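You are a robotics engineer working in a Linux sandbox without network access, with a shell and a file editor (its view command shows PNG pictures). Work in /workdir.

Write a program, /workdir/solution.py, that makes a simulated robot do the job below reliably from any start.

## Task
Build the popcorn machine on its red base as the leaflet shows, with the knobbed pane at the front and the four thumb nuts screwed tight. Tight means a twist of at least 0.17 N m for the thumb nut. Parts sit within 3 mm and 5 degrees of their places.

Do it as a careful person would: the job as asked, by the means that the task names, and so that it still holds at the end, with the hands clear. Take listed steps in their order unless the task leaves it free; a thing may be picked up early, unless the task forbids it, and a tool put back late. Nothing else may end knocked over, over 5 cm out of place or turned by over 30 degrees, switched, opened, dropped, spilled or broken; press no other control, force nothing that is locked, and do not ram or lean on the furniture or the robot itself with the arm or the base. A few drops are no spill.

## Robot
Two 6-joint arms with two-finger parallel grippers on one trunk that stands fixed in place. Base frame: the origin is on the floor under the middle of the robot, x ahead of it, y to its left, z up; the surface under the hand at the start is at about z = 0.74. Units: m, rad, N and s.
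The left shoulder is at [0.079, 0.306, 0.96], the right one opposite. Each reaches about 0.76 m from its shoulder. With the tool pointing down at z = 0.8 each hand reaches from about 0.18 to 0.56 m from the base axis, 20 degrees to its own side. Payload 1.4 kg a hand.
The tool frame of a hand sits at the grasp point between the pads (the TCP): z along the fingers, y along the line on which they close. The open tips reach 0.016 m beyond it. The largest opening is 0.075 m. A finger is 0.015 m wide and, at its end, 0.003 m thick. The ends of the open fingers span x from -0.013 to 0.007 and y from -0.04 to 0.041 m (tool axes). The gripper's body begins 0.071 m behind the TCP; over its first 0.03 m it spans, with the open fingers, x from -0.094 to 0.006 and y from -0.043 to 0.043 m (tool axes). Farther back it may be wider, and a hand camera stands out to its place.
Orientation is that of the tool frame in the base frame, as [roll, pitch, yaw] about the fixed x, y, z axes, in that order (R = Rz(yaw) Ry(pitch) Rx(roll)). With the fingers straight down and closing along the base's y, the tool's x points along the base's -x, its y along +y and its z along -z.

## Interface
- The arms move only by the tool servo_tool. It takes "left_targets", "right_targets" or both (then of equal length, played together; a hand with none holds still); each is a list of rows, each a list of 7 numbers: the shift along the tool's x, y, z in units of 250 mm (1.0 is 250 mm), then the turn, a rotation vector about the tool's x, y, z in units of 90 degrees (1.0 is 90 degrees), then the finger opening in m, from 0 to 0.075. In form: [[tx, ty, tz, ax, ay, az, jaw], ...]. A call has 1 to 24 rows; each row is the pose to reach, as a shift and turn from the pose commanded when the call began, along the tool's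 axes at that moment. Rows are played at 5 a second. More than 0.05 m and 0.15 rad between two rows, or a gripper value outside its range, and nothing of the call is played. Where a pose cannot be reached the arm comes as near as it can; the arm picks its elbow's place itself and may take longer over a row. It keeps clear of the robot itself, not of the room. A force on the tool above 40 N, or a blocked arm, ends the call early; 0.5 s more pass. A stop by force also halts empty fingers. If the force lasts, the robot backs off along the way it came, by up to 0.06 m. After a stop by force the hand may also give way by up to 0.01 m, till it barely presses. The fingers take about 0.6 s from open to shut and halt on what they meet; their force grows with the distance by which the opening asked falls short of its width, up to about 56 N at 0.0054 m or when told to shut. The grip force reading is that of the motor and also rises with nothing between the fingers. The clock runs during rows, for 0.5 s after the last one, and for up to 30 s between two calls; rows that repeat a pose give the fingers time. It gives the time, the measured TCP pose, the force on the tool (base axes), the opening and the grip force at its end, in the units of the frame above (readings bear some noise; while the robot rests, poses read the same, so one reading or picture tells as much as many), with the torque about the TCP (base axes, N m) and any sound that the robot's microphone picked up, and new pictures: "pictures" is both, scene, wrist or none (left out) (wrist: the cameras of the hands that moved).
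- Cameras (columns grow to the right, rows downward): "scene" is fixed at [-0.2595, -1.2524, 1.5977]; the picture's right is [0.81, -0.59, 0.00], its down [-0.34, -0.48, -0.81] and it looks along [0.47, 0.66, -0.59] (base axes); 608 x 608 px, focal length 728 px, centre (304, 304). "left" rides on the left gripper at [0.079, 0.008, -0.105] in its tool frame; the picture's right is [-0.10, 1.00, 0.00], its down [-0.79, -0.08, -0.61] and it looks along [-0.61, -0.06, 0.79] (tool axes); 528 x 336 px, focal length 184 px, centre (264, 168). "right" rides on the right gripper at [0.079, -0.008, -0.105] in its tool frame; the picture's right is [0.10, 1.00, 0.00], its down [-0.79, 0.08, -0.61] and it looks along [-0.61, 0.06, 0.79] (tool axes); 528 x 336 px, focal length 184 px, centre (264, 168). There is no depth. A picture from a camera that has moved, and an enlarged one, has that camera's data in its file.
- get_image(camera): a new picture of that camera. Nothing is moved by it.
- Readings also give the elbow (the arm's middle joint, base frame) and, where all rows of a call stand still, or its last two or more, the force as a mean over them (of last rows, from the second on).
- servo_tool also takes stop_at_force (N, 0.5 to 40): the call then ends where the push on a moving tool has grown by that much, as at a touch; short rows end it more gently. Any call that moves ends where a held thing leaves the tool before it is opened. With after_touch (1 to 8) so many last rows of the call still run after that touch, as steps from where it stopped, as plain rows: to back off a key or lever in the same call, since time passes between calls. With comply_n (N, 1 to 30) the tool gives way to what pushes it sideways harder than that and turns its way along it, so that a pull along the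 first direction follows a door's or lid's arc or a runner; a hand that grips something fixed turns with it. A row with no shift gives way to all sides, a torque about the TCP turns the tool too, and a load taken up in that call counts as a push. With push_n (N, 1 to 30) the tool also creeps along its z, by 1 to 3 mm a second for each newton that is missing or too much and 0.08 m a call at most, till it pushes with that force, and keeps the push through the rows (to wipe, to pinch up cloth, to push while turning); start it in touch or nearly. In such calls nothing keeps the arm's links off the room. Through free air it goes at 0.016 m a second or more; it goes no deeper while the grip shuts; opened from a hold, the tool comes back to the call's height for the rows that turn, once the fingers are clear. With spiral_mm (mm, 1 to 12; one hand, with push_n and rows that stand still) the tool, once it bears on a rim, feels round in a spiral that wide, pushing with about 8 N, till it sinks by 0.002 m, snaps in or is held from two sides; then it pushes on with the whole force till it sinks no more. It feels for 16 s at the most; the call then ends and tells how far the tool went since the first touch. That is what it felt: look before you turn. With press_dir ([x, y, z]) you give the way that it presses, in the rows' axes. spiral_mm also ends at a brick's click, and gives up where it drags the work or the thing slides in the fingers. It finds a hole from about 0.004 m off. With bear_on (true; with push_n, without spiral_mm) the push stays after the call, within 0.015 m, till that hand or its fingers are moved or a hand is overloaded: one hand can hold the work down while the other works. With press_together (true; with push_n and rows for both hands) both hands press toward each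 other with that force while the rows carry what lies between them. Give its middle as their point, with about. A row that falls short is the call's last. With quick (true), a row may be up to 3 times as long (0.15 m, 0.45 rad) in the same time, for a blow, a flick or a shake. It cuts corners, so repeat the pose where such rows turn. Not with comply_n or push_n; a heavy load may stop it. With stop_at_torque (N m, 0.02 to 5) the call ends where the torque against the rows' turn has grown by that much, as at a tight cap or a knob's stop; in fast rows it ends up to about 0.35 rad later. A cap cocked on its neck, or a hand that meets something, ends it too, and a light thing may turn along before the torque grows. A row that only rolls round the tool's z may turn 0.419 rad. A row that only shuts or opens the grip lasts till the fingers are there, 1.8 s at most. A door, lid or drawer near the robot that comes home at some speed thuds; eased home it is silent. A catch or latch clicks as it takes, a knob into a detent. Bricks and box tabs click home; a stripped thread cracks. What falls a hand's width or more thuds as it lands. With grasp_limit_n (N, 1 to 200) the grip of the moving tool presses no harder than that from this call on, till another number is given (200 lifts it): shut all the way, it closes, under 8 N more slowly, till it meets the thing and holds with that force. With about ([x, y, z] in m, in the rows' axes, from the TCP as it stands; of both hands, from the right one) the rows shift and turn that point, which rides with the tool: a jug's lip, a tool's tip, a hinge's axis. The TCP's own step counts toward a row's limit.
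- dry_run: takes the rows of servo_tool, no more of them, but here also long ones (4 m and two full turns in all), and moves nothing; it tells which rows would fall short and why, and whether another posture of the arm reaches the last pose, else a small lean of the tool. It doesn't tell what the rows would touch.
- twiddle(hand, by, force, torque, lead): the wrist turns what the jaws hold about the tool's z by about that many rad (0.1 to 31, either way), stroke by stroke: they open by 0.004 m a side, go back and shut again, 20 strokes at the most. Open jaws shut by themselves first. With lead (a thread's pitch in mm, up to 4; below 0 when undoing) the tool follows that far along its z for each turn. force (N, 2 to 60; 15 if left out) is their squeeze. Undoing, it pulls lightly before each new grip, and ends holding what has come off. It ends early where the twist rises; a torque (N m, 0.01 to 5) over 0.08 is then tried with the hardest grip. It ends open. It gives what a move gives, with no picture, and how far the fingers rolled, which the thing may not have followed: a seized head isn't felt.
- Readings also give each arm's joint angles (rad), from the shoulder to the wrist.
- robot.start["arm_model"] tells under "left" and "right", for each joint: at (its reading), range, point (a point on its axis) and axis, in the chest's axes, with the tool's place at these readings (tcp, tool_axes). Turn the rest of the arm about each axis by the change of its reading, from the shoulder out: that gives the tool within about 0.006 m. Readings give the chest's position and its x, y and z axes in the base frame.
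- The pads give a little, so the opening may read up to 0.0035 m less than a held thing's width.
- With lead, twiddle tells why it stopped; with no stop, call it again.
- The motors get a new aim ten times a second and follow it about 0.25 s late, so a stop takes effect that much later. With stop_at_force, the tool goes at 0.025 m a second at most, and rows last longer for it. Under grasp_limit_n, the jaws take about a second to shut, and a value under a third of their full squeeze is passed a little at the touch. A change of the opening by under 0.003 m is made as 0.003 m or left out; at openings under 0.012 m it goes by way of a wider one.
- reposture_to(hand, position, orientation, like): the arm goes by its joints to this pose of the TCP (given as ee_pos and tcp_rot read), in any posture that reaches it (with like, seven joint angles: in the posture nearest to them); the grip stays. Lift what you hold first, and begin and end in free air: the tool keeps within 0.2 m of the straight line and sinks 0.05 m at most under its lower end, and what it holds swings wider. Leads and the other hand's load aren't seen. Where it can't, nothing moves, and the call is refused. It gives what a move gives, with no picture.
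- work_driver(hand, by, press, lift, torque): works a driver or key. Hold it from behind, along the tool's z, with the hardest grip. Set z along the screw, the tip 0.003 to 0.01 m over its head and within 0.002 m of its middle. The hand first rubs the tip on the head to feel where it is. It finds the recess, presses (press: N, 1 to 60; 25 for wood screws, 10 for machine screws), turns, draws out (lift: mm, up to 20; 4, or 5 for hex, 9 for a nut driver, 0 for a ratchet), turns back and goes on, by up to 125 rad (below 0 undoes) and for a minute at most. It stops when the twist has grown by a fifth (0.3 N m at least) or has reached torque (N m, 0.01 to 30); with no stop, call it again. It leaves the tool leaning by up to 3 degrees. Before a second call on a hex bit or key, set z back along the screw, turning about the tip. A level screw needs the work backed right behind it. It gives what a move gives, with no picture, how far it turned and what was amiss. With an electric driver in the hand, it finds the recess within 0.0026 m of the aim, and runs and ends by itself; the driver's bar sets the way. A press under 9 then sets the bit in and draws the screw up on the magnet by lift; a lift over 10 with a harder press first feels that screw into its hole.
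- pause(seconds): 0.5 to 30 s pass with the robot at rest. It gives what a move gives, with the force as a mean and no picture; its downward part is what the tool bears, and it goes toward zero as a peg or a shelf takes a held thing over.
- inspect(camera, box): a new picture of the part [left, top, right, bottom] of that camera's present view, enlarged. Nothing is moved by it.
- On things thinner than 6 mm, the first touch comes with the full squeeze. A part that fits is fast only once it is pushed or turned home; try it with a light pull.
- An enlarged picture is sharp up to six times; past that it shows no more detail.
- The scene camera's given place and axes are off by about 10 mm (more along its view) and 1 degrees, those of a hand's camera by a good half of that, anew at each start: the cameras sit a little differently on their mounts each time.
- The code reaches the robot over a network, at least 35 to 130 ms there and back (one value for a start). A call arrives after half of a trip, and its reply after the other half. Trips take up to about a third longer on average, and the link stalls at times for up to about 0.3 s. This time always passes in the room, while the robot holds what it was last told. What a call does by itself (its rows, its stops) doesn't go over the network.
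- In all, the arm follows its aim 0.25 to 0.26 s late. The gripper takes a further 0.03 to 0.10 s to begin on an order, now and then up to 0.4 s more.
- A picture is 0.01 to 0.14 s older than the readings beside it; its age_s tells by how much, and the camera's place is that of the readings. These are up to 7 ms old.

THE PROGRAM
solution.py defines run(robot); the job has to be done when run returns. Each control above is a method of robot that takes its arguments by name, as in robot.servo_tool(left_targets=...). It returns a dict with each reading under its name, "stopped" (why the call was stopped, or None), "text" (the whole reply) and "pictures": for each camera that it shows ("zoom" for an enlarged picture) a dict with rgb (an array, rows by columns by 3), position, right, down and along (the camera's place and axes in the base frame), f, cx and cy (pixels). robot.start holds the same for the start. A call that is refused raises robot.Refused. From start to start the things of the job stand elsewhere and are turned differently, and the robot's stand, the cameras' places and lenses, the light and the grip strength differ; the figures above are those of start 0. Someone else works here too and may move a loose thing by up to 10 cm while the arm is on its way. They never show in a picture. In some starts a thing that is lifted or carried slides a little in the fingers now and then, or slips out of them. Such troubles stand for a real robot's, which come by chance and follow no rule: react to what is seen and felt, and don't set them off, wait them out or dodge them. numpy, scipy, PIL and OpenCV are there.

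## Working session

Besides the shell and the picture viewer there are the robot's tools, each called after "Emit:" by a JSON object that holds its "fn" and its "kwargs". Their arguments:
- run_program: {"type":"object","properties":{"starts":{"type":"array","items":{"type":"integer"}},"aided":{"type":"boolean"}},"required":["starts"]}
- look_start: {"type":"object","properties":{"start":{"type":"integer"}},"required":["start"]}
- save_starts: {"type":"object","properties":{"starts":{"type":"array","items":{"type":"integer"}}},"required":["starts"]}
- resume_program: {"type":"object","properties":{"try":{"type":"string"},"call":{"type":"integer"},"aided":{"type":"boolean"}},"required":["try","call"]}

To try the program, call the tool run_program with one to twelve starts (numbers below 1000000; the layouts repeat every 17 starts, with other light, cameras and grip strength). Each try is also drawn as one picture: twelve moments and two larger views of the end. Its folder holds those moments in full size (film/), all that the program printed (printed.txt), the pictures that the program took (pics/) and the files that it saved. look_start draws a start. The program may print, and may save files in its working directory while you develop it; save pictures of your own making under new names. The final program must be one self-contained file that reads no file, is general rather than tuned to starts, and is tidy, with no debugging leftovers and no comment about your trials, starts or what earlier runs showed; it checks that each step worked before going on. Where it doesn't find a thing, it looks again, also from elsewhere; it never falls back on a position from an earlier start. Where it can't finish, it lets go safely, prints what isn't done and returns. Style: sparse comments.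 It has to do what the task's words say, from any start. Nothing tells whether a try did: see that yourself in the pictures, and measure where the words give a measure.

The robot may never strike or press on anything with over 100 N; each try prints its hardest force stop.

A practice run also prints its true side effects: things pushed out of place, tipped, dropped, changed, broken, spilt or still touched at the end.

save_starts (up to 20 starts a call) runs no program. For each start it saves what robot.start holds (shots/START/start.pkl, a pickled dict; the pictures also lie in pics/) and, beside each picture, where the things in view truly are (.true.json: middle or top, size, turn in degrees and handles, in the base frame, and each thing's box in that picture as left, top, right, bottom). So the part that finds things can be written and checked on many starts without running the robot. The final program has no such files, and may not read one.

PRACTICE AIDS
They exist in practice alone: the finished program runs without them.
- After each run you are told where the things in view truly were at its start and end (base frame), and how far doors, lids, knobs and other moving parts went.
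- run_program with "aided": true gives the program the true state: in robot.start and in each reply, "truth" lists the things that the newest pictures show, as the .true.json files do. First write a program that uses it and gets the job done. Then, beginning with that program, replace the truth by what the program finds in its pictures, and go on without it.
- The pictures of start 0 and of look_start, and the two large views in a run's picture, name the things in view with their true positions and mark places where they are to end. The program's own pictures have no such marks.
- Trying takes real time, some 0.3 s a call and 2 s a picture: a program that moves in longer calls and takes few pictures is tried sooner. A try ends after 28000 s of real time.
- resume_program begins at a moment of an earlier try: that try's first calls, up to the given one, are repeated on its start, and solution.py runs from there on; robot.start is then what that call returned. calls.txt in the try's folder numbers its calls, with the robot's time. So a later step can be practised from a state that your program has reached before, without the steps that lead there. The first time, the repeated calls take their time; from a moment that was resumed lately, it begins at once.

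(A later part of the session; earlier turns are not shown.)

```bash
cd /workdir && cat src/76_moving.py; grep -n "def sign_shape" -A16 src/20_shapes.py; grep -n "def stud_shape" -A8 src/20_shapes.py; grep -n "def post_shape" -A10 src/20_shapes.py; sed -n 1,110p src/20_shapes.py
```

```text
# ---------------------------------------------------------------- bringing things within reach

TRAIL = 0.19


def ball_gap(first, second):
    return (cdist(first[0], second[0]) - first[1][:, None] - second[1]).min()


@functools.cache
def hand_gaps(kind):
    """Least distance between the hands, for each pair of a left and a right grip on the same thing."""
    left, right = hand_balls(kind.opening, 1), hand_balls(kind.opening, -1)
    theirs = apply(kind.grips, right[:, :3]).reshape(-1, 3)
    return np.array([((cdist(mine, theirs) - left[:, 3:]).min(0).reshape(-1, len(right)) - right[:, 3]).min(1)
                     for mine in apply(kind.grips, left[:, :3])])


class Moving(Handling):
    """Chooses grips, passes parts from hand to hand and draws heavy things nearer."""

    drags = 0

    def brushed(self):
        """Loose things that the fingers may push aside to get at a fallen part, once gentler ways have failed."""
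        return [nut for nut in self.named('nut') if not nut.fitted and self.doubt > 0.3]

    def take_costs(self, arm, thing, wanted=0.0):
        """For each grip, the cost of taking the thing from where it is."""
        kind = thing.kind
        if isinstance(thing.carrier, Arm):
            apart = norm(diff(kind.grips, inv(thing.local)) * (1, 1, 1, 0.1, 0.1, 0.1), axis=1)
            return np.where((apart == apart.min()) & (arm is thing.carrier), 0, np.inf)
        runs = taking(thing.pose(), kind.grips)
        costs = self.effort(arm, runs) + kind.costs + self.random.uniform(0, self.doubt, len(runs))
        usable = np.isfinite(costs + wanted)
        costs[usable] += self.crowding(arm, runs[usable, :3], kind.opening, [thing] * (thing is self.base) + self.brushed() * int(thing.lies()))
        return costs

    def give_costs(self, thing, goals, depth, wanted=0.0):
        """For each grip, the cost of fitting the thing with the right hand, and the best of the goals."""
        kind = thing.kind
        runs = giving(self.base.pose() @ goals[:, None], kind.grips, depth)
        rough = self.effort(self.right, runs) + kind.costs
        costs = np.full(rough.shape, np.inf)
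        best = cheapest(rough + wanted, 600)
        for k in set(best[0]):
            mine = best[1][best[0] == k]
            ghost, jaw = Thing(thing.name, thing.shape, goals[k], self.base), kind.width + 0.01
            costs[k, mine] = rough[k, mine] + np.maximum(self.crowding(self.right, runs[k, mine, :2], jaw, [thing]),
                                                         self.crowding(self.right, runs[k, mine, 2:], jaw, [thing], [ghost]))
        return costs.min(0), goals[costs.argmin(0)]

    def fetch(self, thing, goals, depth, dislike=0.0):
        """Get the thing into the right hand, held so that it can be fitted; gives the goal to use."""
        kind, right = thing.kind, self.right
        if thing.lies() and thing.name in ('nut', 'cup'):
            self.turn_over(thing)
            raise Lost(thing)
        for relays in range(3):
            take = self.take_costs(right, thing)
            give, goal = self.give_costs(thing, goals, depth, take + dislike)
            give = give + dislike
            cost, grips, meetings = (take + give).min(), [(take + give).argmin()], []
            log('direct', thing.name, cost.round(2))
            if cost > 1.6 + relays + self.doubt + 9 * (thing.carrier is self.base):
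                ideal, ideal_goal = self.give_costs(thing, goals, depth, dislike)
                ideal = ideal + dislike
                plan = self.plan_passes(thing, take, ideal) if kind.passable else self.plan_relay(thing, ideal)
                if not plan and thing.lies() and kind.falls:
                    plan = self.plan_relay(thing, np.where((kind.costs > 1) & (kind.grips[:, 2, 2] < -0.45), 0, np.inf), rest=kind.falls[0])
                if plan and plan[0] < cost + 0.6:
                    if not kind.passable:
                        self.relay(thing, *plan[1:])
                        continue
                    (cost, grips, meetings), goal = plan, ideal_goal
            if not np.isfinite(cost):
                break
            lift = depth + 0.02 if thing.carrier is self.base else LIFT
            self.pick(self.left if len(meetings) == 1 else right, thing, kind.grips[grips[0]], lift)
            for grip, meeting in zip(grips[1:], meetings):
                self.hand_over(thing, meeting, kind.grips[grip])
            return goal[grips[-1]]
        raise Trouble('the %s could not be brought within reach' % thing.name)

    def plan_passes(self, thing, take_right, give):
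        """Cost, grips and meeting poses for getting a thing to the right hand by way of the left."""
        kind, arms = thing.kind, (self.left, self.right)
        x, y, z, yaw, roll = grid((0.33, 0.42), (-0.02, 0.07), (0.23, 0.3), degrees(0, 340, 20), (-PI / 2, 0, PI / 2))
        meetings = pose(np.c_[x, y, self.table + z], turn(2, yaw) @ turn(0, roll)) @ up(-kind.level / 2)
        points = apply(meetings, thing.shape.hull)
        meetings = meetings[np.min([other.distance(points).min(1) for other in self.things if other is not thing], 0) > 0.035]
        left, right = (np.float32(self.effort(arm, taking(meetings[:, None], kind.grips)[..., (0, 2), :, :])) for arm in arms)
        gaps, take_left, checked = hand_gaps(kind), self.take_costs(self.left, thing), {}
        pairs = np.array([(column[:, None] + right).min(0) for column in left.T]) + kind.costs[:, None]
        pairs = 0.5 * pairs + np.where(gaps > 0.01, (0.006 + 0.02 * self.doubt) / gaps.clip(0.001), np.inf)

        def meet(i, j):
            for m in cheapest(left[:, i] + right[:, j], 25)[0]:
                angles = [arm.joints(run[:3])[0] for arm, run in zip(arms, taking(meetings[m], kind.grips[[i, j]]))]
                balls = [[arm.balls(q, kind.opening) for q in run] for arm, run in zip(arms, angles)]
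                if (min(ball_gap(balls[0][a], balls[1][b]) for a, b in ((2, 2), (2, 1), (1, 2), (2, 0), (0, 2))) > 0.01
                        and min(self.clearance(arm, q, kind.opening, [thing], partner=False).min() for arm, q in zip(arms, angles)) > 0.025):
                    return meetings[m]
            pairs[i, j] = np.inf

        for _ in range(60):
            second_hand = (pairs + take_right).min(1) + 0.5
            total = np.minimum(take_left, second_hand)[:, None] + pairs + give
            i, j = np.unravel_index(total.argmin(), total.shape)
            if not np.isfinite(total[i, j]):
                break
            steps = [(i, (pairs[i] + take_right).argmin())] * int(second_hand[i] < take_left[i]) + [(i, j)]
            checked.update({pair: meet(*pair) for pair in steps if pair not in checked})
            if all(checked[pair] is not None for pair in steps):
                log('pass', total[i, j].round(2), [(round(gaps[p] * 1000), checked[p][:3, 3] * 1000, kind.grips[p[0]][:3, 3] * 1000, kind.grips[p[0]][:3, 2], kind.grips[p[1]][:3, 3] * 1000, kind.grips[p[1]][:3, 2]) for p in steps])
                return total[i, j], [pair[1] for pair in steps[:-1]] + [i, j], [checked[pair] for pair in steps]
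        return None

    def hand_over(self, thing, meeting, grip):
        giver = thing.carrier
        taker = self.other(giver)
        self.travel(giver, giver.joints(meeting @ inv(thing.local))[0])
        giver.reach(meeting @ inv(thing.local), 0.005)
        self.grasp(taker, thing, grip)
        self.let_go(giver)
        self.rest(giver)

    def free_places(self, thing, radius, keep_off=()):
        """Places on the table, near the right arm, with room for a thing; and the room to spare."""
        draw = self.random.uniform
        points = np.c_[draw(self.table_edge + radius + 0.01, 0.62, 6000), draw(-0.7, 0.15, 6000), [self.table + 0.01] * 6000]
        room = np.min([other.distance(points) for other in (*self.things, *keep_off) if other is not thing], 0) - radius
        (free,) = cheapest(np.where(room > 0.014, draw(size=6000), np.inf), 1500)
        return points[free] - 0.01 * Z, room[free]

    def turn_over(self, thing):
        """Pinch a toppled part across its axis, tip it toward upright as far as the hand can, and let it settle."""
        kind, T, draw, plans = thing.kind, thing.pose(), self.random, []
        pinch = apply(T, (kind.level - 0.005) * Z)
        takes = tool(pinch, *grid(degrees(0, 355, 5), np.radians((-28, -20, -10, 0, 10, 20, 35, 40, 44)))) @ up(-0.0115)
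        grips = inv(thing.local)[None] if isinstance(thing.carrier, Arm) else inv(T) @ takes[abs(takes[:, :3, 1] @ T[:3, 2]) < 0.1 + 0.2 * self.doubt]
        places, room = self.free_places(thing, 0.02)
        for arm in [thing.carrier] if isinstance(thing.carrier, Arm) else (self.right, self.left):
            runs = taking(T, grips)
            take = np.zeros(1) if arm.held is thing else self.effort(arm, runs)
            usable = np.isfinite(take) & (arm.held is not thing)
            take[usable] += 0.1 * self.crowding(arm, runs[usable, :3], kind.opening, self.brushed())
            k = draw.choice(np.argsort(take)[:max(np.isfinite(take).sum(), 1)], 20000)
            at = draw.integers(len(places), size=len(k))
            ends = tool(places[at], draw.uniform(-PI, PI, len(k)), draw.choice((-0.66, -0.6, -0.4, 0.6, 0.76, 0.82), len(k)))
            ends = ends @ inv(grips[k])
            ends = up(self.table + 0.004 - apply(ends, thing.shape.hull)[..., 2].min(1)) @ ends
            costs = take[k] + 9 * np.arccos(ends[:, 2, 2]).clip(0.45) + 0.07 / room[at] + self.effort(arm, taking(ends, grips[k])[:, ::2])
            plans += [(costs[j] + 0.1 * self.crowding(arm, taking(ends[j], grips[k[j]])[None], kind.opening, [thing])[0], arm, grips[k[j]], ends[j])
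                      for j in cheapest(costs, 150)[0]]
        cost, *plan = min(plans, key=lambda plan: plan[0], default=[np.inf])
        if cost == np.inf:
            raise Trouble('the %s cannot be turned upright' % thing.name)
        log('turn over', plan[0].name, round(cost, 2), *np.degrees(np.arccos([T[2, 2], plan[2][2, 2], -(T @ plan[1])[2, 2], -(plan[2] @ plan[1])[2, 2]])).round(), plan[2][:3, 3] * 1000)
        self.relay(thing, *plan)
        thing.dropped = True

    def plan_relay(self, thing, give, keep_off=(), rest=np.eye(4)):
        """Cost, arm, grip and free place for setting a thing down where the right hand can take it well."""
        kind, draw, plans = thing.kind, self.random.uniform, []
        places, room = self.free_places(thing, norm(apply(rest, thing.shape.hull)[:, :2], axis=1).max(), keep_off)
        spots = upright(places, draw(-PI, PI, len(places))) @ rest
        (seconds,) = cheapest(give + draw(0, 0.15, len(give)), 24)
        onward = (self.effort(self.right, taking(spots[:, None], kind.grips[seconds])[..., 2:, :, :]) + give[seconds]).min(1, initial=np.inf)
        spots, rough = spots[np.isfinite(onward)], (onward + 0.01 / room.clip(0, 0.05))[np.isfinite(onward)]
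        for arm in (self.right, self.left):
            take = self.take_costs(arm, thing)
            (firsts,) = cheapest(take + draw(0, 0.15, len(take)), 16)
            runs = taking(spots[:, None], kind.grips[firsts])
            costs = self.effort(arm, runs[..., ::2, :, :]) + take[firsts] + rough[:, None]
            for s, k in zip(*cheapest(costs, 60)):
                plans.append((costs[s, k] + self.crowding(arm, runs[s, k:k + 1], kind.opening, [thing])[0], arm, kind.grips[firsts[k]], spots[s]))
        for cost, arm, grip, spot in sorted(plans, key=lambda plan: plan[0])[:30]:
            runs, ghost = taking(spot, kind.grips[seconds]), Thing(thing.name, thing.shape, spot)
            if np.isfinite(cost + (self.effort(self.right, runs) + self.crowding(self.right, runs[:, :3], kind.opening, [thing], [ghost, *keep_off])).min()):
                log('relay', thing.name, arm.name, cost.round(2), spot[:3, 3] * 1000, grip[:3, 3] * 1000, grip[:3, 2])
                return cost, arm, grip, spot
        return None

    def relay(self, thing, arm, grip, spot):
        self.pick(arm, thing, grip)
        self.set_down(arm, spot)

    def keep_in_reach(self, thing, goal, depth):
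        """Move a part early if the frame, once it stands, would bar the way to it."""
        kind, frame = thing.kind, Thing('frame', Shape().block(184, 154, 0, 150), np.eye(4), self.base)
        runs = taking(thing.pose(), kind.grips)
        if min((self.effort(arm, runs) + self.crowding(arm, runs, kind.opening, [thing], [frame])).min() for arm in (self.left, self.right)) > 0.5:
            ways = [*self.lane()[::2], *(pane.pose()[:2, 3] for pane in self.things if pane.kind and pane.kind.passable)]
            ways = [Thing('way', Shape().drum(160, 0, 160, 11), pose((*at, self.table))) for at in ways]
            plan = self.plan_relay(thing, self.give_costs(thing, turned(goal, thing.shape.period), depth)[0], [frame, *ways])
            if plan:
                self.relay(thing, *plan[1:])

    def misplacement(self, T):
        """How far a pose of the base is from those at which the right arm can do all the work; under 1 will do."""
        offset = T[..., :2, 3] - shoulder(-1)[:2]
        askew = abs(wrap(yaw_of(T) - np.arctan2(offset[..., 1], offset[..., 0])))
        lane = norm(T[..., None, :2, 3] - self.lane(), axis=-1).min(-1, initial=1)
        return np.max([abs(abs(askew - PI / 2) - PI / 4) / 0.2, 0.75 * (askew < PI / 2), abs(norm(offset, axis=-1) - 0.345) / 0.05,
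                       (self.table_edge + 0.115 - T[..., 0, 3]) / 0.045, (0.21 - lane) / 0.04], 0)

    def lane(self):
        """Places that the right arm has to pass to take panes that the left cannot reach."""
        points = np.zeros((0, 2))
        for thing in self.things:
            if thing.kind and thing.kind.passable and thing.carrier is None:
                runs = taking(thing.pose(), thing.kind.grips)
                if self.effort(self.left, runs).min() > 1:
                    wrist = apply(runs[self.effort(self.right, runs).argmin(), 0], -TIP)
                    points = np.r_[points, np.linspace(shoulder(-1), wrist, 20)[:, :2]]
        return points

    def plan_drag(self, count=4000, steps=24):
        """A grip on the base, and the poses through which it trails behind the hand."""
        base, arm, draw = self.base, self.right, self.random.uniform
        riders = [thing for thing in self.things if thing is base or thing.carrier is base]
        take = self.take_costs(arm, base)
        if not np.isfinite(take).any():
            raise Trouble('the base is out of reach')
        chosen = self.random.choice(cheapest(take, 12)[0], count)
        grips = base.kind.grips[chosen]
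        hitch = grips[:, :3, 3] * (1, 1, 0)
        length, swing = draw(0.03, 0.45, count), np.linspace(draw(-1.7, 1.7, count), draw(-1.7, 1.7, count), steps).T
        yaw = yaw_of(base.pose()) + np.c_[0 * length, np.cumsum(np.sin(swing), 1) * length[:, None] / steps / TRAIL]
        way = yaw[:, :-1] + np.arctan2(hitch[:, 1], hitch[:, 0])[:, None] + swing
        walked = np.cumsum(np.dstack([np.cos(way), np.sin(way), 0 * way]), 1) * length[:, None, None] / steps
        hand = apply(base.pose(), hitch)[:, None] + np.concatenate([0 * walked[:, :1], walked], 1)
        paths = upright(hand, yaw) @ pose(-hitch)[:, None]
        costs = 1.5 * self.misplacement(paths[:, -1]).clip(0.25) + length + 0.2 * (swing ** 2).mean(1) + 0.5 * take[chosen]
        (best,) = cheapest(costs, 150)
        paths, grips, costs = paths[best], grips[best], costs[best]
        costs += 0.5 * self.effort(arm, paths[:, ::3] @ grips[:, None]) + 20 * (self.table_edge + 0.07 - paths[..., 0, 3].min(1)).clip(0)
        loose = [thing for thing in self.things if thing.name in ('nut', 'cup', 'stirrer', 'lid') and thing not in riders]
        gaps = {thing: self.footprint_gap(paths, thing) for thing in self.things if thing not in riders}
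        for thing, gap in gaps.items():
            costs += 0.25 * (gap < 0.025) if thing in loose else (0.025 - gap[:]).clip(0) * 30 + 3 * (gap < min(0.004, self.footprint_gap(paths[:1, :1], thing)[0] - 0.001))
        (best,) = cheapest(costs, 25)
        runs = paths[best, ::4] @ grips[best, None]
        lead = pose(0.05 * unit((runs[:, -1] - runs[:, -2])[:, :3, 3])) @ runs[:, -1]
        costs = costs[best] + 0.5 * self.crowding(arm, runs, 0.008, riders + loose)
        costs += np.minimum(self.crowding(arm, lead[:, None], 0.008, self.things), 0.6)
        if not np.isfinite(costs).any():
            raise Trouble('no way was found to draw the base nearer')
        k = best[costs.argmin()]
        log('drag plan', costs.min().round(2), paths[k, -1][:3, 3] * 1000, self.misplacement(paths[k, -1]), [(t.name, (g[k] * 1000).round()) for t, g in gaps.items() if g[k] < 0.03])
        return grips[k], paths[k], [thing for thing in loose if gaps[thing][k] < 0.025]

    def footprint_gap(self, paths, thing):
        """For each path of the base, how near it comes to the thing, seen from above."""
        points = np.unique((thing.points()[::6, :2] / 0.004).round(), axis=0) * 0.004
        local = abs(apply(inv(paths[:, ::2]), np.c_[points, 0 * points[:, 0]])[..., :2]) - (0.098, 0.089)
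        return (norm(local.clip(0), axis=-1) + local.max(-1).clip(None, 0)).min((1, 2))

    def drag(self, grip, path):
        """Pinch the wall of a socket, take part of the weight and draw the base along."""
        arm, base, at = self.right, self.base, 0.012 * Z
        self.grasp(arm, base, grip)
        tools = up(0.002) @ path @ inv(path[0]) @ arm.pose()
        along = np.r_[0, np.cumsum(norm(np.diff(tools[:, :3, 3], axis=0), axis=1))]
        pull, done = np.zeros(3), 0
        for stroke in range(int(along[-1] / 0.015) + 8):
            done += norm(tools[done:done + 12, :2, 3] - arm.pose()[:2, 3], axis=1).argmin()
            twist = diff(arm.pose(), tools[done])[5]
            log('drag', done, pull, (diff(arm.pose(), tools[done]) * 1000), arm.gap)
            if along[-1] - along[done] < 0.004 or abs(twist) > 0.2 or arm.gap < 0.004:
                break
            pull = arm.force(at) * (1, 1, 0)
            pull = pull * min(1, 17 / (norm(pull) + 1e-6)) + Z * min(4 + 3 * stroke, 9)
            ahead = np.searchsorted(along, along[done] + 0.022).clip(0, len(along) - 1)
            if not arm.steer(between(tools[done], tools[ahead], 5), pull, at):
                break
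        arm.steer([arm.pose()] * 4, pull * np.linspace(0.75, 0, 4)[:, None], at)
        T = base.pose()
        self.let_go(arm)
        base.put(upright((*T[:2, 3], path[0, 2, 3]), yaw_of(T)))

    def bring_base(self):
        while self.misplacement(self.base.pose()) > 1 + 0.04 * self.drags:
            if self.drags > 15:
                raise Trouble('the base could not be drawn nearer')
            self.drags += 1
            grip, path, in_the_way = self.plan_drag()
            for thing in in_the_way:
                plan = self.plan_relay(thing, thing.kind.costs, [Thing('way', Shape().block(230, 210, -50, 0), T) for T in path[::4]])
                if plan:
                    self.relay(thing, *plan[1:])
            self.drag(grip, path)
            self.view(self.right, self.base, self.base.points(), 0.26)
            if not self.look(self.right, self.base, 4 * NUDGED):
                raise Lost(self.base)
            log('base', self.base.pose()[:3, 3] * 1000, self.misplacement(self.base.pose()), diff(self.base.pose(), path[-1]) * 1000)


197:def sign_shape(a=110, t=4, h=62):
198-    return Shape(2 * PI).box(a, t, 0, h).paint('gold', grid((-45, -15, 15, 45), [0], [h - 4]).T)
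199-
200-
201-def nut_shape(d=24.6, z0=4, z1=14.3, collar=17.1, hole=6.4, h=17.8):
202-    shape = Shape().cone(d, z0, d, z1).ring(d, z0).ring(d, z1).cone(collar, 0, collar, z0).ring(collar, 0).ring(hole, 0)
203-    shape.paint('gold', circle(12, 0, 6))
204-    return shape.drum(d, z1, 10, h - 0.5).paint('gold', circle(14, h - 1, 6)).paint('gold', circle(d, 9))
205-
206-
207-def cup_shape(d=40.5, h=42, inner=36, flange=53.2, f0=18.3, f1=21):
208-    shape = Shape().cone(d - 1, f1, d, h).ring(d, h).ring(inner, h).cone(flange, f0, flange, f1).ring(flange, f0).ring(flange, f1)
209-    return shape.drum(d - 3, 0, d - 1, f0).paint('cream', circle(38, h)).paint('cream', circle(d, 32))
210-
211-
212-def pane_rack(a=165, b=232, h=27, y=97):
213-    return Shape(2 * PI).box(a, b, 0, h, (0, y))
180:def stud_shape(d=5.9, z=7.4, tip=3.9, h=9):
181-    shape = Shape().cone(d, -1, d, z).cone(d, z, tip, h).ring(tip, h)
182-    return shape.paint('steel', circle(d, 4)).paint('steel', circle(2, h, 4))
183-
184-
185-def pane_shape(a, knob=False, t=3, h=129):
186-    shape = Shape(2 * PI if knob else PI).block(a, t, 0, h, opaque=False)
187-    for z0, z1 in ((0, 12), (16, 18.2)):
188-        shape.box(a, t, z0, z1).box(a, t, h - z1, h - z0)
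167:def post_shape(a=20, h=157, groove=4.3, deep=5, top=174, stud=6):
168-    face = Shape()
169-    edge = [(a / 2, groove / 2), (a / 2, a / 2), (groove / 2, a / 2)]
170-    for x, y in edge:
171-        face.path([(x, y, 0), (x, y, h)])
172-    face.path([(*p, h) for p in [(a / 2 - deep, groove / 2)] + edge + [(groove / 2, a / 2 - deep)]])
173-    face.path([(*p, 0) for p in edge]).paint('gold', grid([a / 2], (-6, 6), (60, 100, 140)).T)
174-    shape = Shape(PI / 2).block(a, a, 0, h).block(stud, stud, h, top, opaque=False).outline(stud, h, stud, top - 2).ring(stud - 2, top)
175-    for k in range(4):
176-        shape.add(face, upright((0, 0, 0), k * PI / 2))
177-    return shape.paint('gold', circle(18, h, 4) @ turn(2, PI / 4))
# ---------------------------------------------------------------- shapes (sizes in mm)

class Shape:
    """Edges and coloured spots to look for, and convex solids that hide and obstruct."""

    def __init__(self, period=0.0):
        self.period = period
        self.lines = np.zeros((0, 2, 3))
        self.cones = np.zeros((0, 6))
        self.spots = np.zeros((0, 4))
        self.solids = np.zeros((0, 14, 4))
        self.opaque = np.zeros(0, bool)
        self.hull = np.zeros((0, 3))

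    def path(self, points, closed=False):
        points = np.asarray(points, float) * MM
        pairs = np.stack([points, np.roll(points, -1, 0)], 1)
        self.lines = np.concatenate([self.lines, pairs if closed else pairs[:-1]])
        return self

    def rect(self, a, b, z, at=(0, 0)):
        return self.path(np.c_[CORNERS * (a / 2, b / 2) + at, [z] * 4], True)

    def ring(self, d, z, at=(0, 0)):
        return self.path(turn(2, np.arange(48) * PI / 24) @ (d * 0.5007, 0, z) + (*at, 0), True)

    def solid(self, planes, points, opaque=True):
        planes = np.resize(np.asarray(planes, float), (14, 4)) * (1, 1, 1, MM)
        self.solids = np.concatenate([self.solids, [planes / norm(planes[:, :3], axis=1, keepdims=True)]])
        self.opaque = np.append(self.opaque, opaque)
        self.hull = np.concatenate([self.hull, np.asarray(points) * MM])
        return self

    def block(self, a, b, z0, z1, at=(0, 0), opaque=True):
        low, high = np.array([at[0] - a / 2, at[1] - b / 2, z0]), np.array([at[0] + a / 2, at[1] + b / 2, z1])
        points = grid(*(np.linspace(l, h, 2 + int((h - l) / 25)) for l, h in zip(low, high))).T
        return self.solid(np.r_[np.c_[np.eye(3), high], np.c_[-np.eye(3), -low]], points, opaque)

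    def box(self, a, b, z0, z1, at=(0, 0)):
        for x, y in CORNERS * (a / 2, b / 2) + at:
            self.path([(x, y, z0), (x, y, z1)])
        return self.block(a, b, z0, z1, at).rect(a, b, z0, at).rect(a, b, z1, at)

    def outline(self, d0, z0, d1, z1, at=(0, 0)):
        self.cones = np.r_[self.cones, [np.array([*at, d0 / 2, z0, d1 / 2, z1]) * MM]]
        return self

    def drum(self, d0, z0, d1, z1, at=(0, 0)):
        ways, slope = turn(2, np.arange(12) * PI / 6) @ X, (d0 - d1) * 0.48 / (z1 - z0)
        sides = np.c_[ways + slope * Z, ways[:, :2] @ at + d0 * 0.48 + slope * z0]
        points = np.r_[ways * d0 / 2 + (*at, z0), ways * d1 / 2 + (*at, z1)]
        return self.solid(np.r_[sides, [(0, 0, 1, z1), (0, 0, -1, -z0)]], points)

    def cone(self, d0, z0, d1, z1, at=(0, 0)):
        return self.outline(d0, z0, d1, z1, at).drum(d0, z0, d1, z1, at)

    def tube(self, d, wall, z0, z1):
        stave = Shape().block(wall * 0.5, (d - wall) * 0.2, z0, z1 - 0.3, (d / 2 - wall * 0.62, 0))
        for k in range(16):
            self.add(stave, upright((0, 0, 0), k * PI / 8))
        return self

    def paint(self, colour, points):
        points = np.reshape(points, (-1, 3)) * MM
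        self.spots = np.r_[self.spots, np.c_[points, [COLOURS.index(colour)] * len(points)]]
        return self

    def add(self, other, T=np.eye(4), edges=True):
        normals = other.solids[..., :3] @ T[:3, :3].T
        solids = np.concatenate([normals, other.solids[..., 3:] + normals @ T[:3, 3:]], -1)
        self.solids, self.opaque = np.r_[self.solids, solids], np.r_[self.opaque, other.opaque]
        self.hull = np.r_[self.hull, apply(T, other.hull)]
        if edges:
            cones = other.cones + np.array([0, 0, 0, 1, 0, 1]) * T[2, 3]
            cones[:, :2] = cones[:, :2] @ T[:2, :2].T + T[:2, 3]
            self.cones, self.lines = np.r_[self.cones, cones], np.r_[self.lines, apply(T, other.lines)]
            self.spots = np.r_[self.spots, np.c_[apply(T, other.spots[:, :3]), other.spots[:, 3]]]
        return self

    def segments(self, eye):
        x, y, r0, z0, r1, z1 = self.cones.T
        ratio = (r0 + (r1 - r0) * (eye[2] - z0) / (z1 - z0)) / np.hypot(eye[0] - x, eye[1] - y)
        out = [self.lines]
        for way in (-1, 1):
            a = np.arctan2(eye[1] - y, eye[0] - x) + way * np.arccos(np.clip(ratio, -1, 1))
            ends = [np.c_[x + r * np.cos(a), y + r * np.sin(a), z] for r, z in ((r0, z0), (r1, z1))]
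            out.append(np.stack([ends[0], np.where(abs(ratio)[:, None] < 1, ends[1], ends[0])], 1))
        return np.concatenate(out)

    def hides(self, points, eye, grow):
        solids = self.solids[self.opaque]
        room = solids[..., 3:] + grow - solids[..., :3] @ points.T
        rate = solids[..., :3] @ (eye - points).T
        reach = room / np.where(abs(rate) < 1e-9, 1e-9, rate)
        enter, leave = np.where(rate <= -1e-9, reach, 0).max(1), np.where(rate > -1e-9, reach, 1).min(1)
        return (np.maximum(enter, 0) < np.minimum(leave, 1)).any(0)

    def distance(self, points):
        return (self.solids[..., :3] @ points.T - self.solids[..., 3:]).max(1).min(0)


COLOURS = ('red', 'gold', 'black', 'cream', 'steel')
SOCKETS = CORNERS * (80, 65)
BASE_TOP = 0.05
CAMERA = 29


def circle(d, z, count=8, at=(0, 0)):
    return turn(2, np.arange(count) * 2 * PI / count) @ (d / 2, 0, z) + (*at, 0)
```

```bash
cd /workdir && cat src/40_arm.py src/30_vision.py
```

```text
# ---------------------------------------------------------------- one arm

OPEN = 0.075
STIFFNESS = np.array([80, 80, 80, 10, 10, 10])
DEADBAND = np.array([5.5, 12, 7.5, 6, 6, 7.5]) * 1e-3
GIVE = np.array([0, 0.8, 1.1, 4, 3.5, 0]) * 1e-3
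BEND = np.array([0.08, 0.07, 0.09, 0.04, 0.035, 0.03])
SAG = np.array([10, 45, 35, 80, 80, 50]) * 1e-3
LASH = np.array([1.9, 0, 0, 0, 0, 1.1]) * 1e-3
ARM_BALLS = [(1, (0, 0, z), 0.05) for z in (0, .07, .14, .2, .264)]
ARM_BALLS += [(2, (-.06, 0, z), 0.04) for z in (0, .06, .12, .18, .245)] + [(3, (0, 0, .074), 0.048)]


class Arm:
    """Moves one arm by its joints and keeps the difference between read and true angles."""

    def __init__(self, robot, name):
        self.robot, self.name, self.side = robot, name, 1 if name == 'left' else -1
        self.aim, self.bias = None, np.zeros(3)
        self.read(robot.start)
        self.given_mount = inv(self.read_pose) @ self.camera_of(robot.start['pictures'][name])
        self.mount, self.offset, self.give, self.shift = self.given_mount, np.zeros(6), GIVE, np.zeros(3)
        self.aim, self.first, self.in_step = self.q, self.q, False
        self.sag = np.zeros(6)
        self.jaw, self.held, self.grey = OPEN, None, np.full(3, 95.0)

    @staticmethod
    def camera_of(data):
        return pose(data['position'], Rotation.from_matrix(np.c_[data['right'], data['down'], data['along']]).as_matrix())

    def read(self, reply):
        angles = Rotation.from_euler('xyz', reply[self.name + '_tcp_rot'])
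        self.read_pose = pose(reply[self.name + '_ee_pos'], angles.as_matrix())
        self.take(pose(self.bias) @ self.read_pose)
        self.gap, self.torque = reply[self.name + '_finger_gap'], reply[self.name + '_ft_torque']

    def take(self, T):
        self.q = inverse(T, self.side)[0]
        if self.aim is not None:
            lag = self.aim - self.q
            self.q -= LASH * np.tanh(lag / 0.002) + BEND * (lag - lag.clip(-DEADBAND, DEADBAND))

    def error(self, q):
        return self.offset + self.give * weight_torque(q, self.side)

    def pose(self, q=None):
        q = self.q if q is None else q
        return pose(self.shift) @ forward(q + self.error(q), self.side)

    def balls(self, q, jaw):
        """Centres and radii of spheres that fill the arm; the hand's come first."""
        F, hand = frames(q + self.error(q), self.side), hand_balls(jaw, self.side)
        links = np.stack([apply(F[link], at) for link, at, _ in ARM_BALLS], -2)
        return np.concatenate([apply(F[6], hand[:, :3]), links], -2) + self.shift, np.r_[hand[:, 3], [r for _, _, r in ARM_BALLS]]

    def joints(self, T):
        """The readings at which the tool truly has these poses, and the room left to the limits."""
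        q, room = inverse(pose(-self.shift) @ T, self.side)
        q = q - self.error(q)
        return q, np.minimum(room, np.minimum(q - LOW, HIGH - q).min(-1))

    def photo(self, box=None):
        if box is None:
            data = self.robot.get_image(camera=self.name)['pictures'][self.name]
        else:
            data = self.robot.inspect(camera=self.name, box=[float(v) for v in box])['pictures']['zoom']
        T = self.camera_of(data) @ inv(self.given_mount)
        self.bias = (T - self.read_pose)[:3, 3].clip(-0.002, 0.002)
        self.take(T)
        return Picture(data, self)

    def pixels(self, points, q=None):
        """Where points lie in the camera's whole view, and how far ahead of it."""
        lens = self.robot.start['pictures'][self.name]
        local = apply(inv(self.pose(q) @ self.mount), points)
        return lens['f'] * local[..., :2] / np.maximum(local[..., 2:], MM) + (lens['cx'], lens['cy']), local[..., 2]

    def view_size(self):
        return np.array(self.robot.start['pictures'][self.name]['rgb'].shape[1::-1])

    def close_up(self, points, most=5.0):
        size = self.view_size()
        pixels = self.pixels(points)[0].clip(0, size)
        low, high = pixels.min(0), pixels.max(0)
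        span = size * np.clip(((high - low + 16) / size).max(), 1 / most, 1)
        corner = ((low + high - span) / 2).clip(0, size - span)
        return self.photo([*corner, *(corner + span)])

    def resync(self):
        """Give the arm an absolute aim, since its rows are all relative to the last one."""
        q = self.aim.clip(LOW + 0.02, HIGH - 0.02)
        T, s = forward(q, self.side), -self.side
        like = [s * q[0], q[1], 0, q[2], q[3], s * q[4] + PI / 2, s * q[5]]
        try:
            reply = self.robot.reposture_to(hand=self.name, position=T[:3, 3].tolist(), like=[float(a) for a in like],
                                            orientation=Rotation.from_matrix(T[:3, :3]).as_euler('xyz').tolist())
        except self.robot.Refused:
            return
        self.aim, self.in_step = q, not reply['stopped']
        self.read(reply)

    def rows_between(self, first, last):
        T = forward(np.linspace(first, last, 7), self.side)
        steps = diff(T[1:], T[:-1])
        return 6 * max(norm(steps[:, :3], axis=1).max() / 0.047, norm(steps[:, 3:], axis=1).max() / 0.142)

    def send(self, aims, jaw=None, **options):
        """Play joint aims, a row each; long steps are split. False if the arm did not get through."""
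        self.jaw = self.jaw if jaw is None else float(np.clip(jaw, 0, OPEN))
        if not self.in_step:
            self.resync()
        rows = [self.aim]
        for aim in np.clip(aims, LOW + 0.005, HIGH - 0.005):
            rows += list(np.linspace(rows[-1], aim, 2 + int(self.rows_between(rows[-1], aim)))[1:])
        for first in range(1, len(rows), 24):
            batch = np.array(rows[first:first + 24])
            steps = diff(inv(forward(self.aim, self.side)) @ forward(batch, self.side), np.eye(4))
            table = np.c_[steps[:, :3] / 0.25, steps[:, 3:] / (PI / 2), [self.jaw] * len(batch)]
            reply = self.robot.servo_tool(**{self.name + '_targets': table.tolist()}, **options)
            self.aim = batch[-1]
            self.read(reply)
            through = not reply['stopped'] and not any(key.startswith(self.name + ' hand') for key in reply)
            if not through:
                self.aim, self.in_step = self.q + self.sag, False
            if self.held and self.gap < self.held.kind.least:
                thing, self.held, self.sag = self.held, None, 0 * self.sag
                thing.put(thing.pose())
                thing.dropped = True
                raise Lost(thing)
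            if not through:
                return False
        return True

    def glide(self, path, speed=1.0):
        """Follow joint waypoints, easing into and out of each leg."""
        rows, start = [], self.aim
        for goal in np.asarray(path) + self.sag:
            pace = np.r_[0.4, np.ones(int(1.09 * self.rows_between(start, goal) / speed)), 0.4]
            rows += list(start + (np.cumsum(pace) / pace.sum())[:, None] * (goal - start))
            start = goal
        return self.send(rows + rows[-1:])

    def levers(self, q, at):
        """Joint torques for a unit force along each axis, at a point that rides with the tool."""
        J = jacobian(q, self.side)
        return J[..., :3] + np.cross(J[..., 3:], (forward(q, self.side)[..., :3, :3] @ at)[..., None, :])

    def steer(self, poses, force=0 * Z, at=0 * Z, **options):
        """Follow tool poses, a row each, leading each joint through its friction and bearing on with the force."""
        path, way, mark, aims = self.joints(np.reshape(poses, (-1, 4, 4)))[0], np.zeros(6), self.q, []
        for q, push in zip(path, np.broadcast_to(force, (len(path), 3))):
            moved = abs(q - mark) > 0.001
            way, mark = np.where(moved, np.sign(q - mark), way), np.where(moved, q, mark)
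            aims.append(q + self.sag + way * DEADBAND + self.levers(q, at) @ push / STIFFNESS)
        return self.send(aims, **options)

    def line(self, goal, step=0.012, **options):
        far = diff(goal, self.pose())
        return self.steer(between(self.pose(), goal, 2 + int(max(norm(far[:3]), norm(far[3:]) * 0.2) / step)), **options)

    def reach(self, goal, tolerance=0.002, step=0.012):
        """Go straight to a pose in free air, learning how much the arm sags."""
        sag = self.sag
        for attempt, worst in enumerate((1, 0.018, 0.01, 0.007)):
            if not self.line(goal, step) or norm(diff(goal, self.pose())[:3]) > worst:
                break
            miss = self.joints(goal)[0] - self.q
            self.sag = (self.sag + miss ** 3 / (miss ** 2 + 0.005 ** 2)).clip(-SAG, SAG)
            if norm(diff(goal, self.pose()) * (1, 1, 1, 0.2, 0.2, 0.2)) < tolerance + 0.004 * (attempt > 1):
                return
        if norm(diff(goal, self.pose()) * (1, 1, 1, 0.2, 0.2, 0.2)) > tolerance + 0.004:
            log('  HELD', diff(goal, self.pose()) * 1000, self.sag * 1000, (self.aim - self.q) * 1000, attempt)
            self.sag = sag
            raise Trouble('the %s arm is held back' % self.name)

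    def force(self, at=0 * Z):
        """The force that the tool exerts, from how far the soft joints are held back."""
        weight = 1 / (DEADBAND * STIFFNESS)
        return np.linalg.lstsq(self.levers(self.q, at) * weight[:, None], (self.aim - self.q - self.sag) / DEADBAND, rcond=None)[0]

    def grip(self, jaw, rows=4, **options):
        return self.send([self.aim] * rows, jaw, **options)


# ---------------------------------------------------------------- pictures

def spread_of(shift, angle):
    """The covariance of a pose, from how far it may be shifted (mm) and turned (mrad) along each axis."""
    return np.diag(np.r_[np.ones(3) * shift, np.ones(3) * angle] * MM) ** 2


def unhidden(points, eye, screens):
    seen = np.ones(len(points), bool)
    for shape, T, grow in screens:
        back = inv(T)
        seen[seen] = ~shape.hides(apply(back, points[seen]), apply(back, eye), grow)
    return seen


def hand_screen(picture, grow=0.003):
    return [(hand_solids(picture.jaw), picture.tool, grow)]


class Picture:
    """A hand camera's picture, with what is known of the hand that took it."""

    def __init__(self, data, arm):
        self.rgb, self.f, self.arm = data['rgb'], data['f'], arm
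        self.centre = np.array([data['cx'], data['cy']]) - 0.5
        self.size = np.array(self.rgb.shape[1::-1])
        self.q, self.jaw = arm.q.copy(), arm.gap
        self.smooth = cv2.GaussianBlur(self.rgb.astype(np.float32), (0, 0), 0.7)
        self.place()

    def place(self):
        self.tool = self.arm.pose(self.q)
        self.T = self.tool @ self.arm.mount

    def project(self, points):
        local = apply(inv(self.T), points)
        return self.centre + self.f * local[..., :2] / np.maximum(local[..., 2:], MM)

    def shows(self, points, screens=()):
        pixels = self.project(points)
        seen = (pixels > 3).all(1) & (pixels < self.size - 4).all(1)
        seen[seen] = unhidden(points[seen], self.T[:3, 3], screens)
        return seen

    def sample(self, pixels):
        pixels = pixels.astype(np.float32)
        return cv2.remap(self.smooth, pixels[..., 0], pixels[..., 1], cv2.INTER_LINEAR, borderMode=cv2.BORDER_REPLICATE)


def edge_points(shape, T, picture, screens, spacing=5):
    """Visible points on the shape's edges: places, pixels and the edges' normals in the picture."""
    ends = apply(T, shape.segments(apply(inv(T), picture.T[:3, 3])))
    pixels = picture.project(ends)
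    along = pixels[:, 1] - pixels[:, 0]
    ahead = (apply(inv(picture.T), ends)[..., 2] > 0.01).all(1)
    counts = np.minimum(norm(along, axis=1), 3000) * ahead / spacing
    total = np.r_[0, np.cumsum(counts)]
    marks = np.arange(0.5, total[-1])
    index = np.searchsorted(total, marks) - 1
    share = ((marks - total[index]) / counts[index])[:, None]
    points = ends[index, 0] + share * (ends[index, 1] - ends[index, 0])
    seen = picture.shows(points, [(shape, T, -0.12 * MM), *screens])
    along = unit(along[index[seen]])
    return points[seen], picture.project(points[seen]), np.c_[-along[:, 1], along[:, 0]]


def edge_candidates(picture, pixels, normals, reach):
    """Offsets and strengths of the picture's edges across each model edge."""
    steps = np.arange(-reach - 1, reach + 2)
    across = pixels[:, None] + steps[:, None] * normals[:, None]
    along = np.c_[normals[:, 1], -normals[:, 0]][:, None]
    left, middle, right = (picture.sample(across + k * along) for k in (-1.5, 0, 1.5))
    profile = (left + middle + right) / 3
    slope = norm(profile[:, 2:] - profile[:, :-2], axis=2) / 2
    askew = (norm(right - left, axis=2)[:, 2:-2] / 3 / (slope[:, 1:-1] + 1)) ** 2
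    before, here, after = slope[:, :-2], slope[:, 1:-1], slope[:, 2:]
    peaks = np.where((here > before) & (here >= after), here, 0)
    offsets = steps[2:-2] + 0.5 * (before - after) / np.minimum(before + after - 2 * here, -1e-6)
    best = np.argsort(-peaks, 1)[:, :6]
    peaks, offsets, askew = (np.take_along_axis(a, best, 1) for a in (peaks, offsets, askew))
    return offsets.clip(-reach, reach), peaks ** 2 / (peaks ** 2 + 20) * (1 + peaks / 100) / (1 + 4 * askew)


def edge_jacobian(picture, T, points, normals):
    local = apply(inv(picture.T), points)
    depth = local[:, 2:]
    rate = np.c_[normals, -(normals * local[:, :2]).sum(1, keepdims=True) / depth] * picture.f / depth @ picture.T[:3, :3].T
    return np.c_[rate, np.cross(points - T[:3, 3], rate)]


def soft_match(misses, strengths, sigma):
    weights = strengths * np.exp(-0.5 * (misses / sigma) ** 2)
    total = weights.sum(1)
    return (weights * misses).sum(1) / (total + 1e-9), total / (total + 0.25) / (4 * max(sigma, 0.7) ** 2)


def refine(views, T, prior, spread, reaches=(12, 5, 3)):
    """Fit a pose to the edges in views of (shape, picture, screens); gives pose, score and the edges' normal equations."""
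    stiffness = np.linalg.inv(spread)
    for reach in reaches:
        found = []
        for shape, picture, screens in views:
            points, pixels, normals = edge_points(shape, T, picture, screens)
            if len(points):
                found.append((edge_jacobian(picture, T, points, normals), *edge_candidates(picture, pixels, normals, reach + 2)))
        if not found:
            return T, 0.0, np.zeros((6, 6)), np.zeros(6)
        J, offsets, strengths = map(np.concatenate, zip(*found))
        step, home = np.zeros(6), diff(prior, T)
        for sigma in np.geomspace(reach / 2, max(reach / 6, 0.6), 8):
            miss, weight = soft_match(offsets - (J @ step)[:, None], strengths, sigma)
            weight *= min(1, 80 / len(weight))
            information = J.T @ (J * weight[:, None])
            step += np.linalg.solve(information + stiffness, J.T @ (weight * miss) + stiffness @ (home - step))
        T = nudge(T, step)
    hits = (strengths.clip(0, 1) * np.exp(-0.5 * ((offsets - (J @ step)[:, None]) / 0.8) ** 2)).max(1)
    # Each degree of freedom counts alike in the score, however few edges pin it down.
    share = np.linalg.det(np.linalg.solve(J.T @ J + 2 * stiffness, J.T @ (J * hits[:, None]) + 2 * stiffness * hits.mean()))
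    return T, abs(share) ** (1 / 6) * len(hits) / (len(hits) + 5), information, stiffness @ diff(T, prior)


def edge_field(image, blur):
    """Edge directions as doubled angles, nearly free of contrast."""
    gx, gy = cv2.Sobel(image, -1, 1, 0) / 8, cv2.Sobel(image, -1, 0, 1) / 8
    xx, xy, yy = (gx * gx).sum(2), (gx * gy).sum(2), (gy * gy).sum(2)
    return cv2.GaussianBlur(np.dstack([xx - yy, 2 * xy]) / (xx + yy + 60)[..., None], (0, 0), blur)


def doubled(normals):
    return np.c_[normals[:, 0] ** 2 - normals[:, 1] ** 2, 2 * normals[:, 0] * normals[:, 1]].astype(np.float32)


def peaks_of(response, count, window):
    response = response.astype(np.float32)
    rows, columns = np.nonzero(response == cv2.dilate(response, np.ones((window, window))))
    best = np.argsort(-response[rows, columns])[:count]
    return np.c_[columns[best], rows[best]]


def shifted(view, T, spread, reach, count=3):
    """Poses near T at which the shape's edges, slid across the picture, fit best."""
    shape, picture, screens = view
    points, pixels, normals = edge_points(shape, T, picture, screens)
    if len(points) < 8:
        return []
    field = np.pad(edge_field(picture.smooth, 2), ((reach, reach), (reach, reach), (0, 0)))
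    side = 2 * reach + 1
    response = sum(field[v:v + side, u:u + side] @ n for (u, v), n in zip(pixels.round().astype(int), doubled(normals)))
    J = edge_jacobian(picture, T, points, normals)
    solve = np.linalg.solve(J.T @ J / len(J) + 4 * np.linalg.inv(spread), J.T @ normals / len(J))
    return [nudge(T, solve @ (peak - reach)) for peak in peaks_of(response, count, 7)]


def merit(result, prior, spread):
    step = diff(result[0], prior)
    return result[1] - 0.004 * step @ np.linalg.solve(spread, step)


def fit(views, prior, spread, reach=40):
    starts = shifted(views[0], prior, spread, reach) + [prior]
    return max((refine(views, T, prior, spread) for T in starts), key=lambda result: merit(result, prior, spread))


def colour_scores(picture, pixels):
    """How much the pixels look like each of COLOURS, judged against the table's grey."""
    r, g, b = np.moveaxis(np.log(picture.sample(pixels) / picture.arm.grey + 0.03), -1, 0)

    def over(value, width=0.07):
        return 0.5 + 0.5 * np.tanh(value / width / 2)

    plain = over(0.3 - abs(r - g)) * over(0.38 - abs(g - b))
    return np.stack([over(r - g - 0.6), over(g - b - 0.5) * over(0.65 - r + g), over(-0.3 - np.maximum(r, g)),
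                     over(g - 0.1) * over(0.3 - r + g) * over(0.6 - g + b), plain], -1)


def colour_match(view, T):
    shape, picture, screens = view
    points = apply(T, shape.spots[:, :3])
    seen = picture.shows(points, [(shape, T, -2.2 * MM), *screens])
    if not seen.any():
        return 0.5
    scores = colour_scores(picture, picture.project(points[seen])[None])[0]
    kinds = shape.spots[seen, 3].astype(int)
    return np.mean([scores[kinds == kind, kind].mean() for kind in set(kinds)])
```

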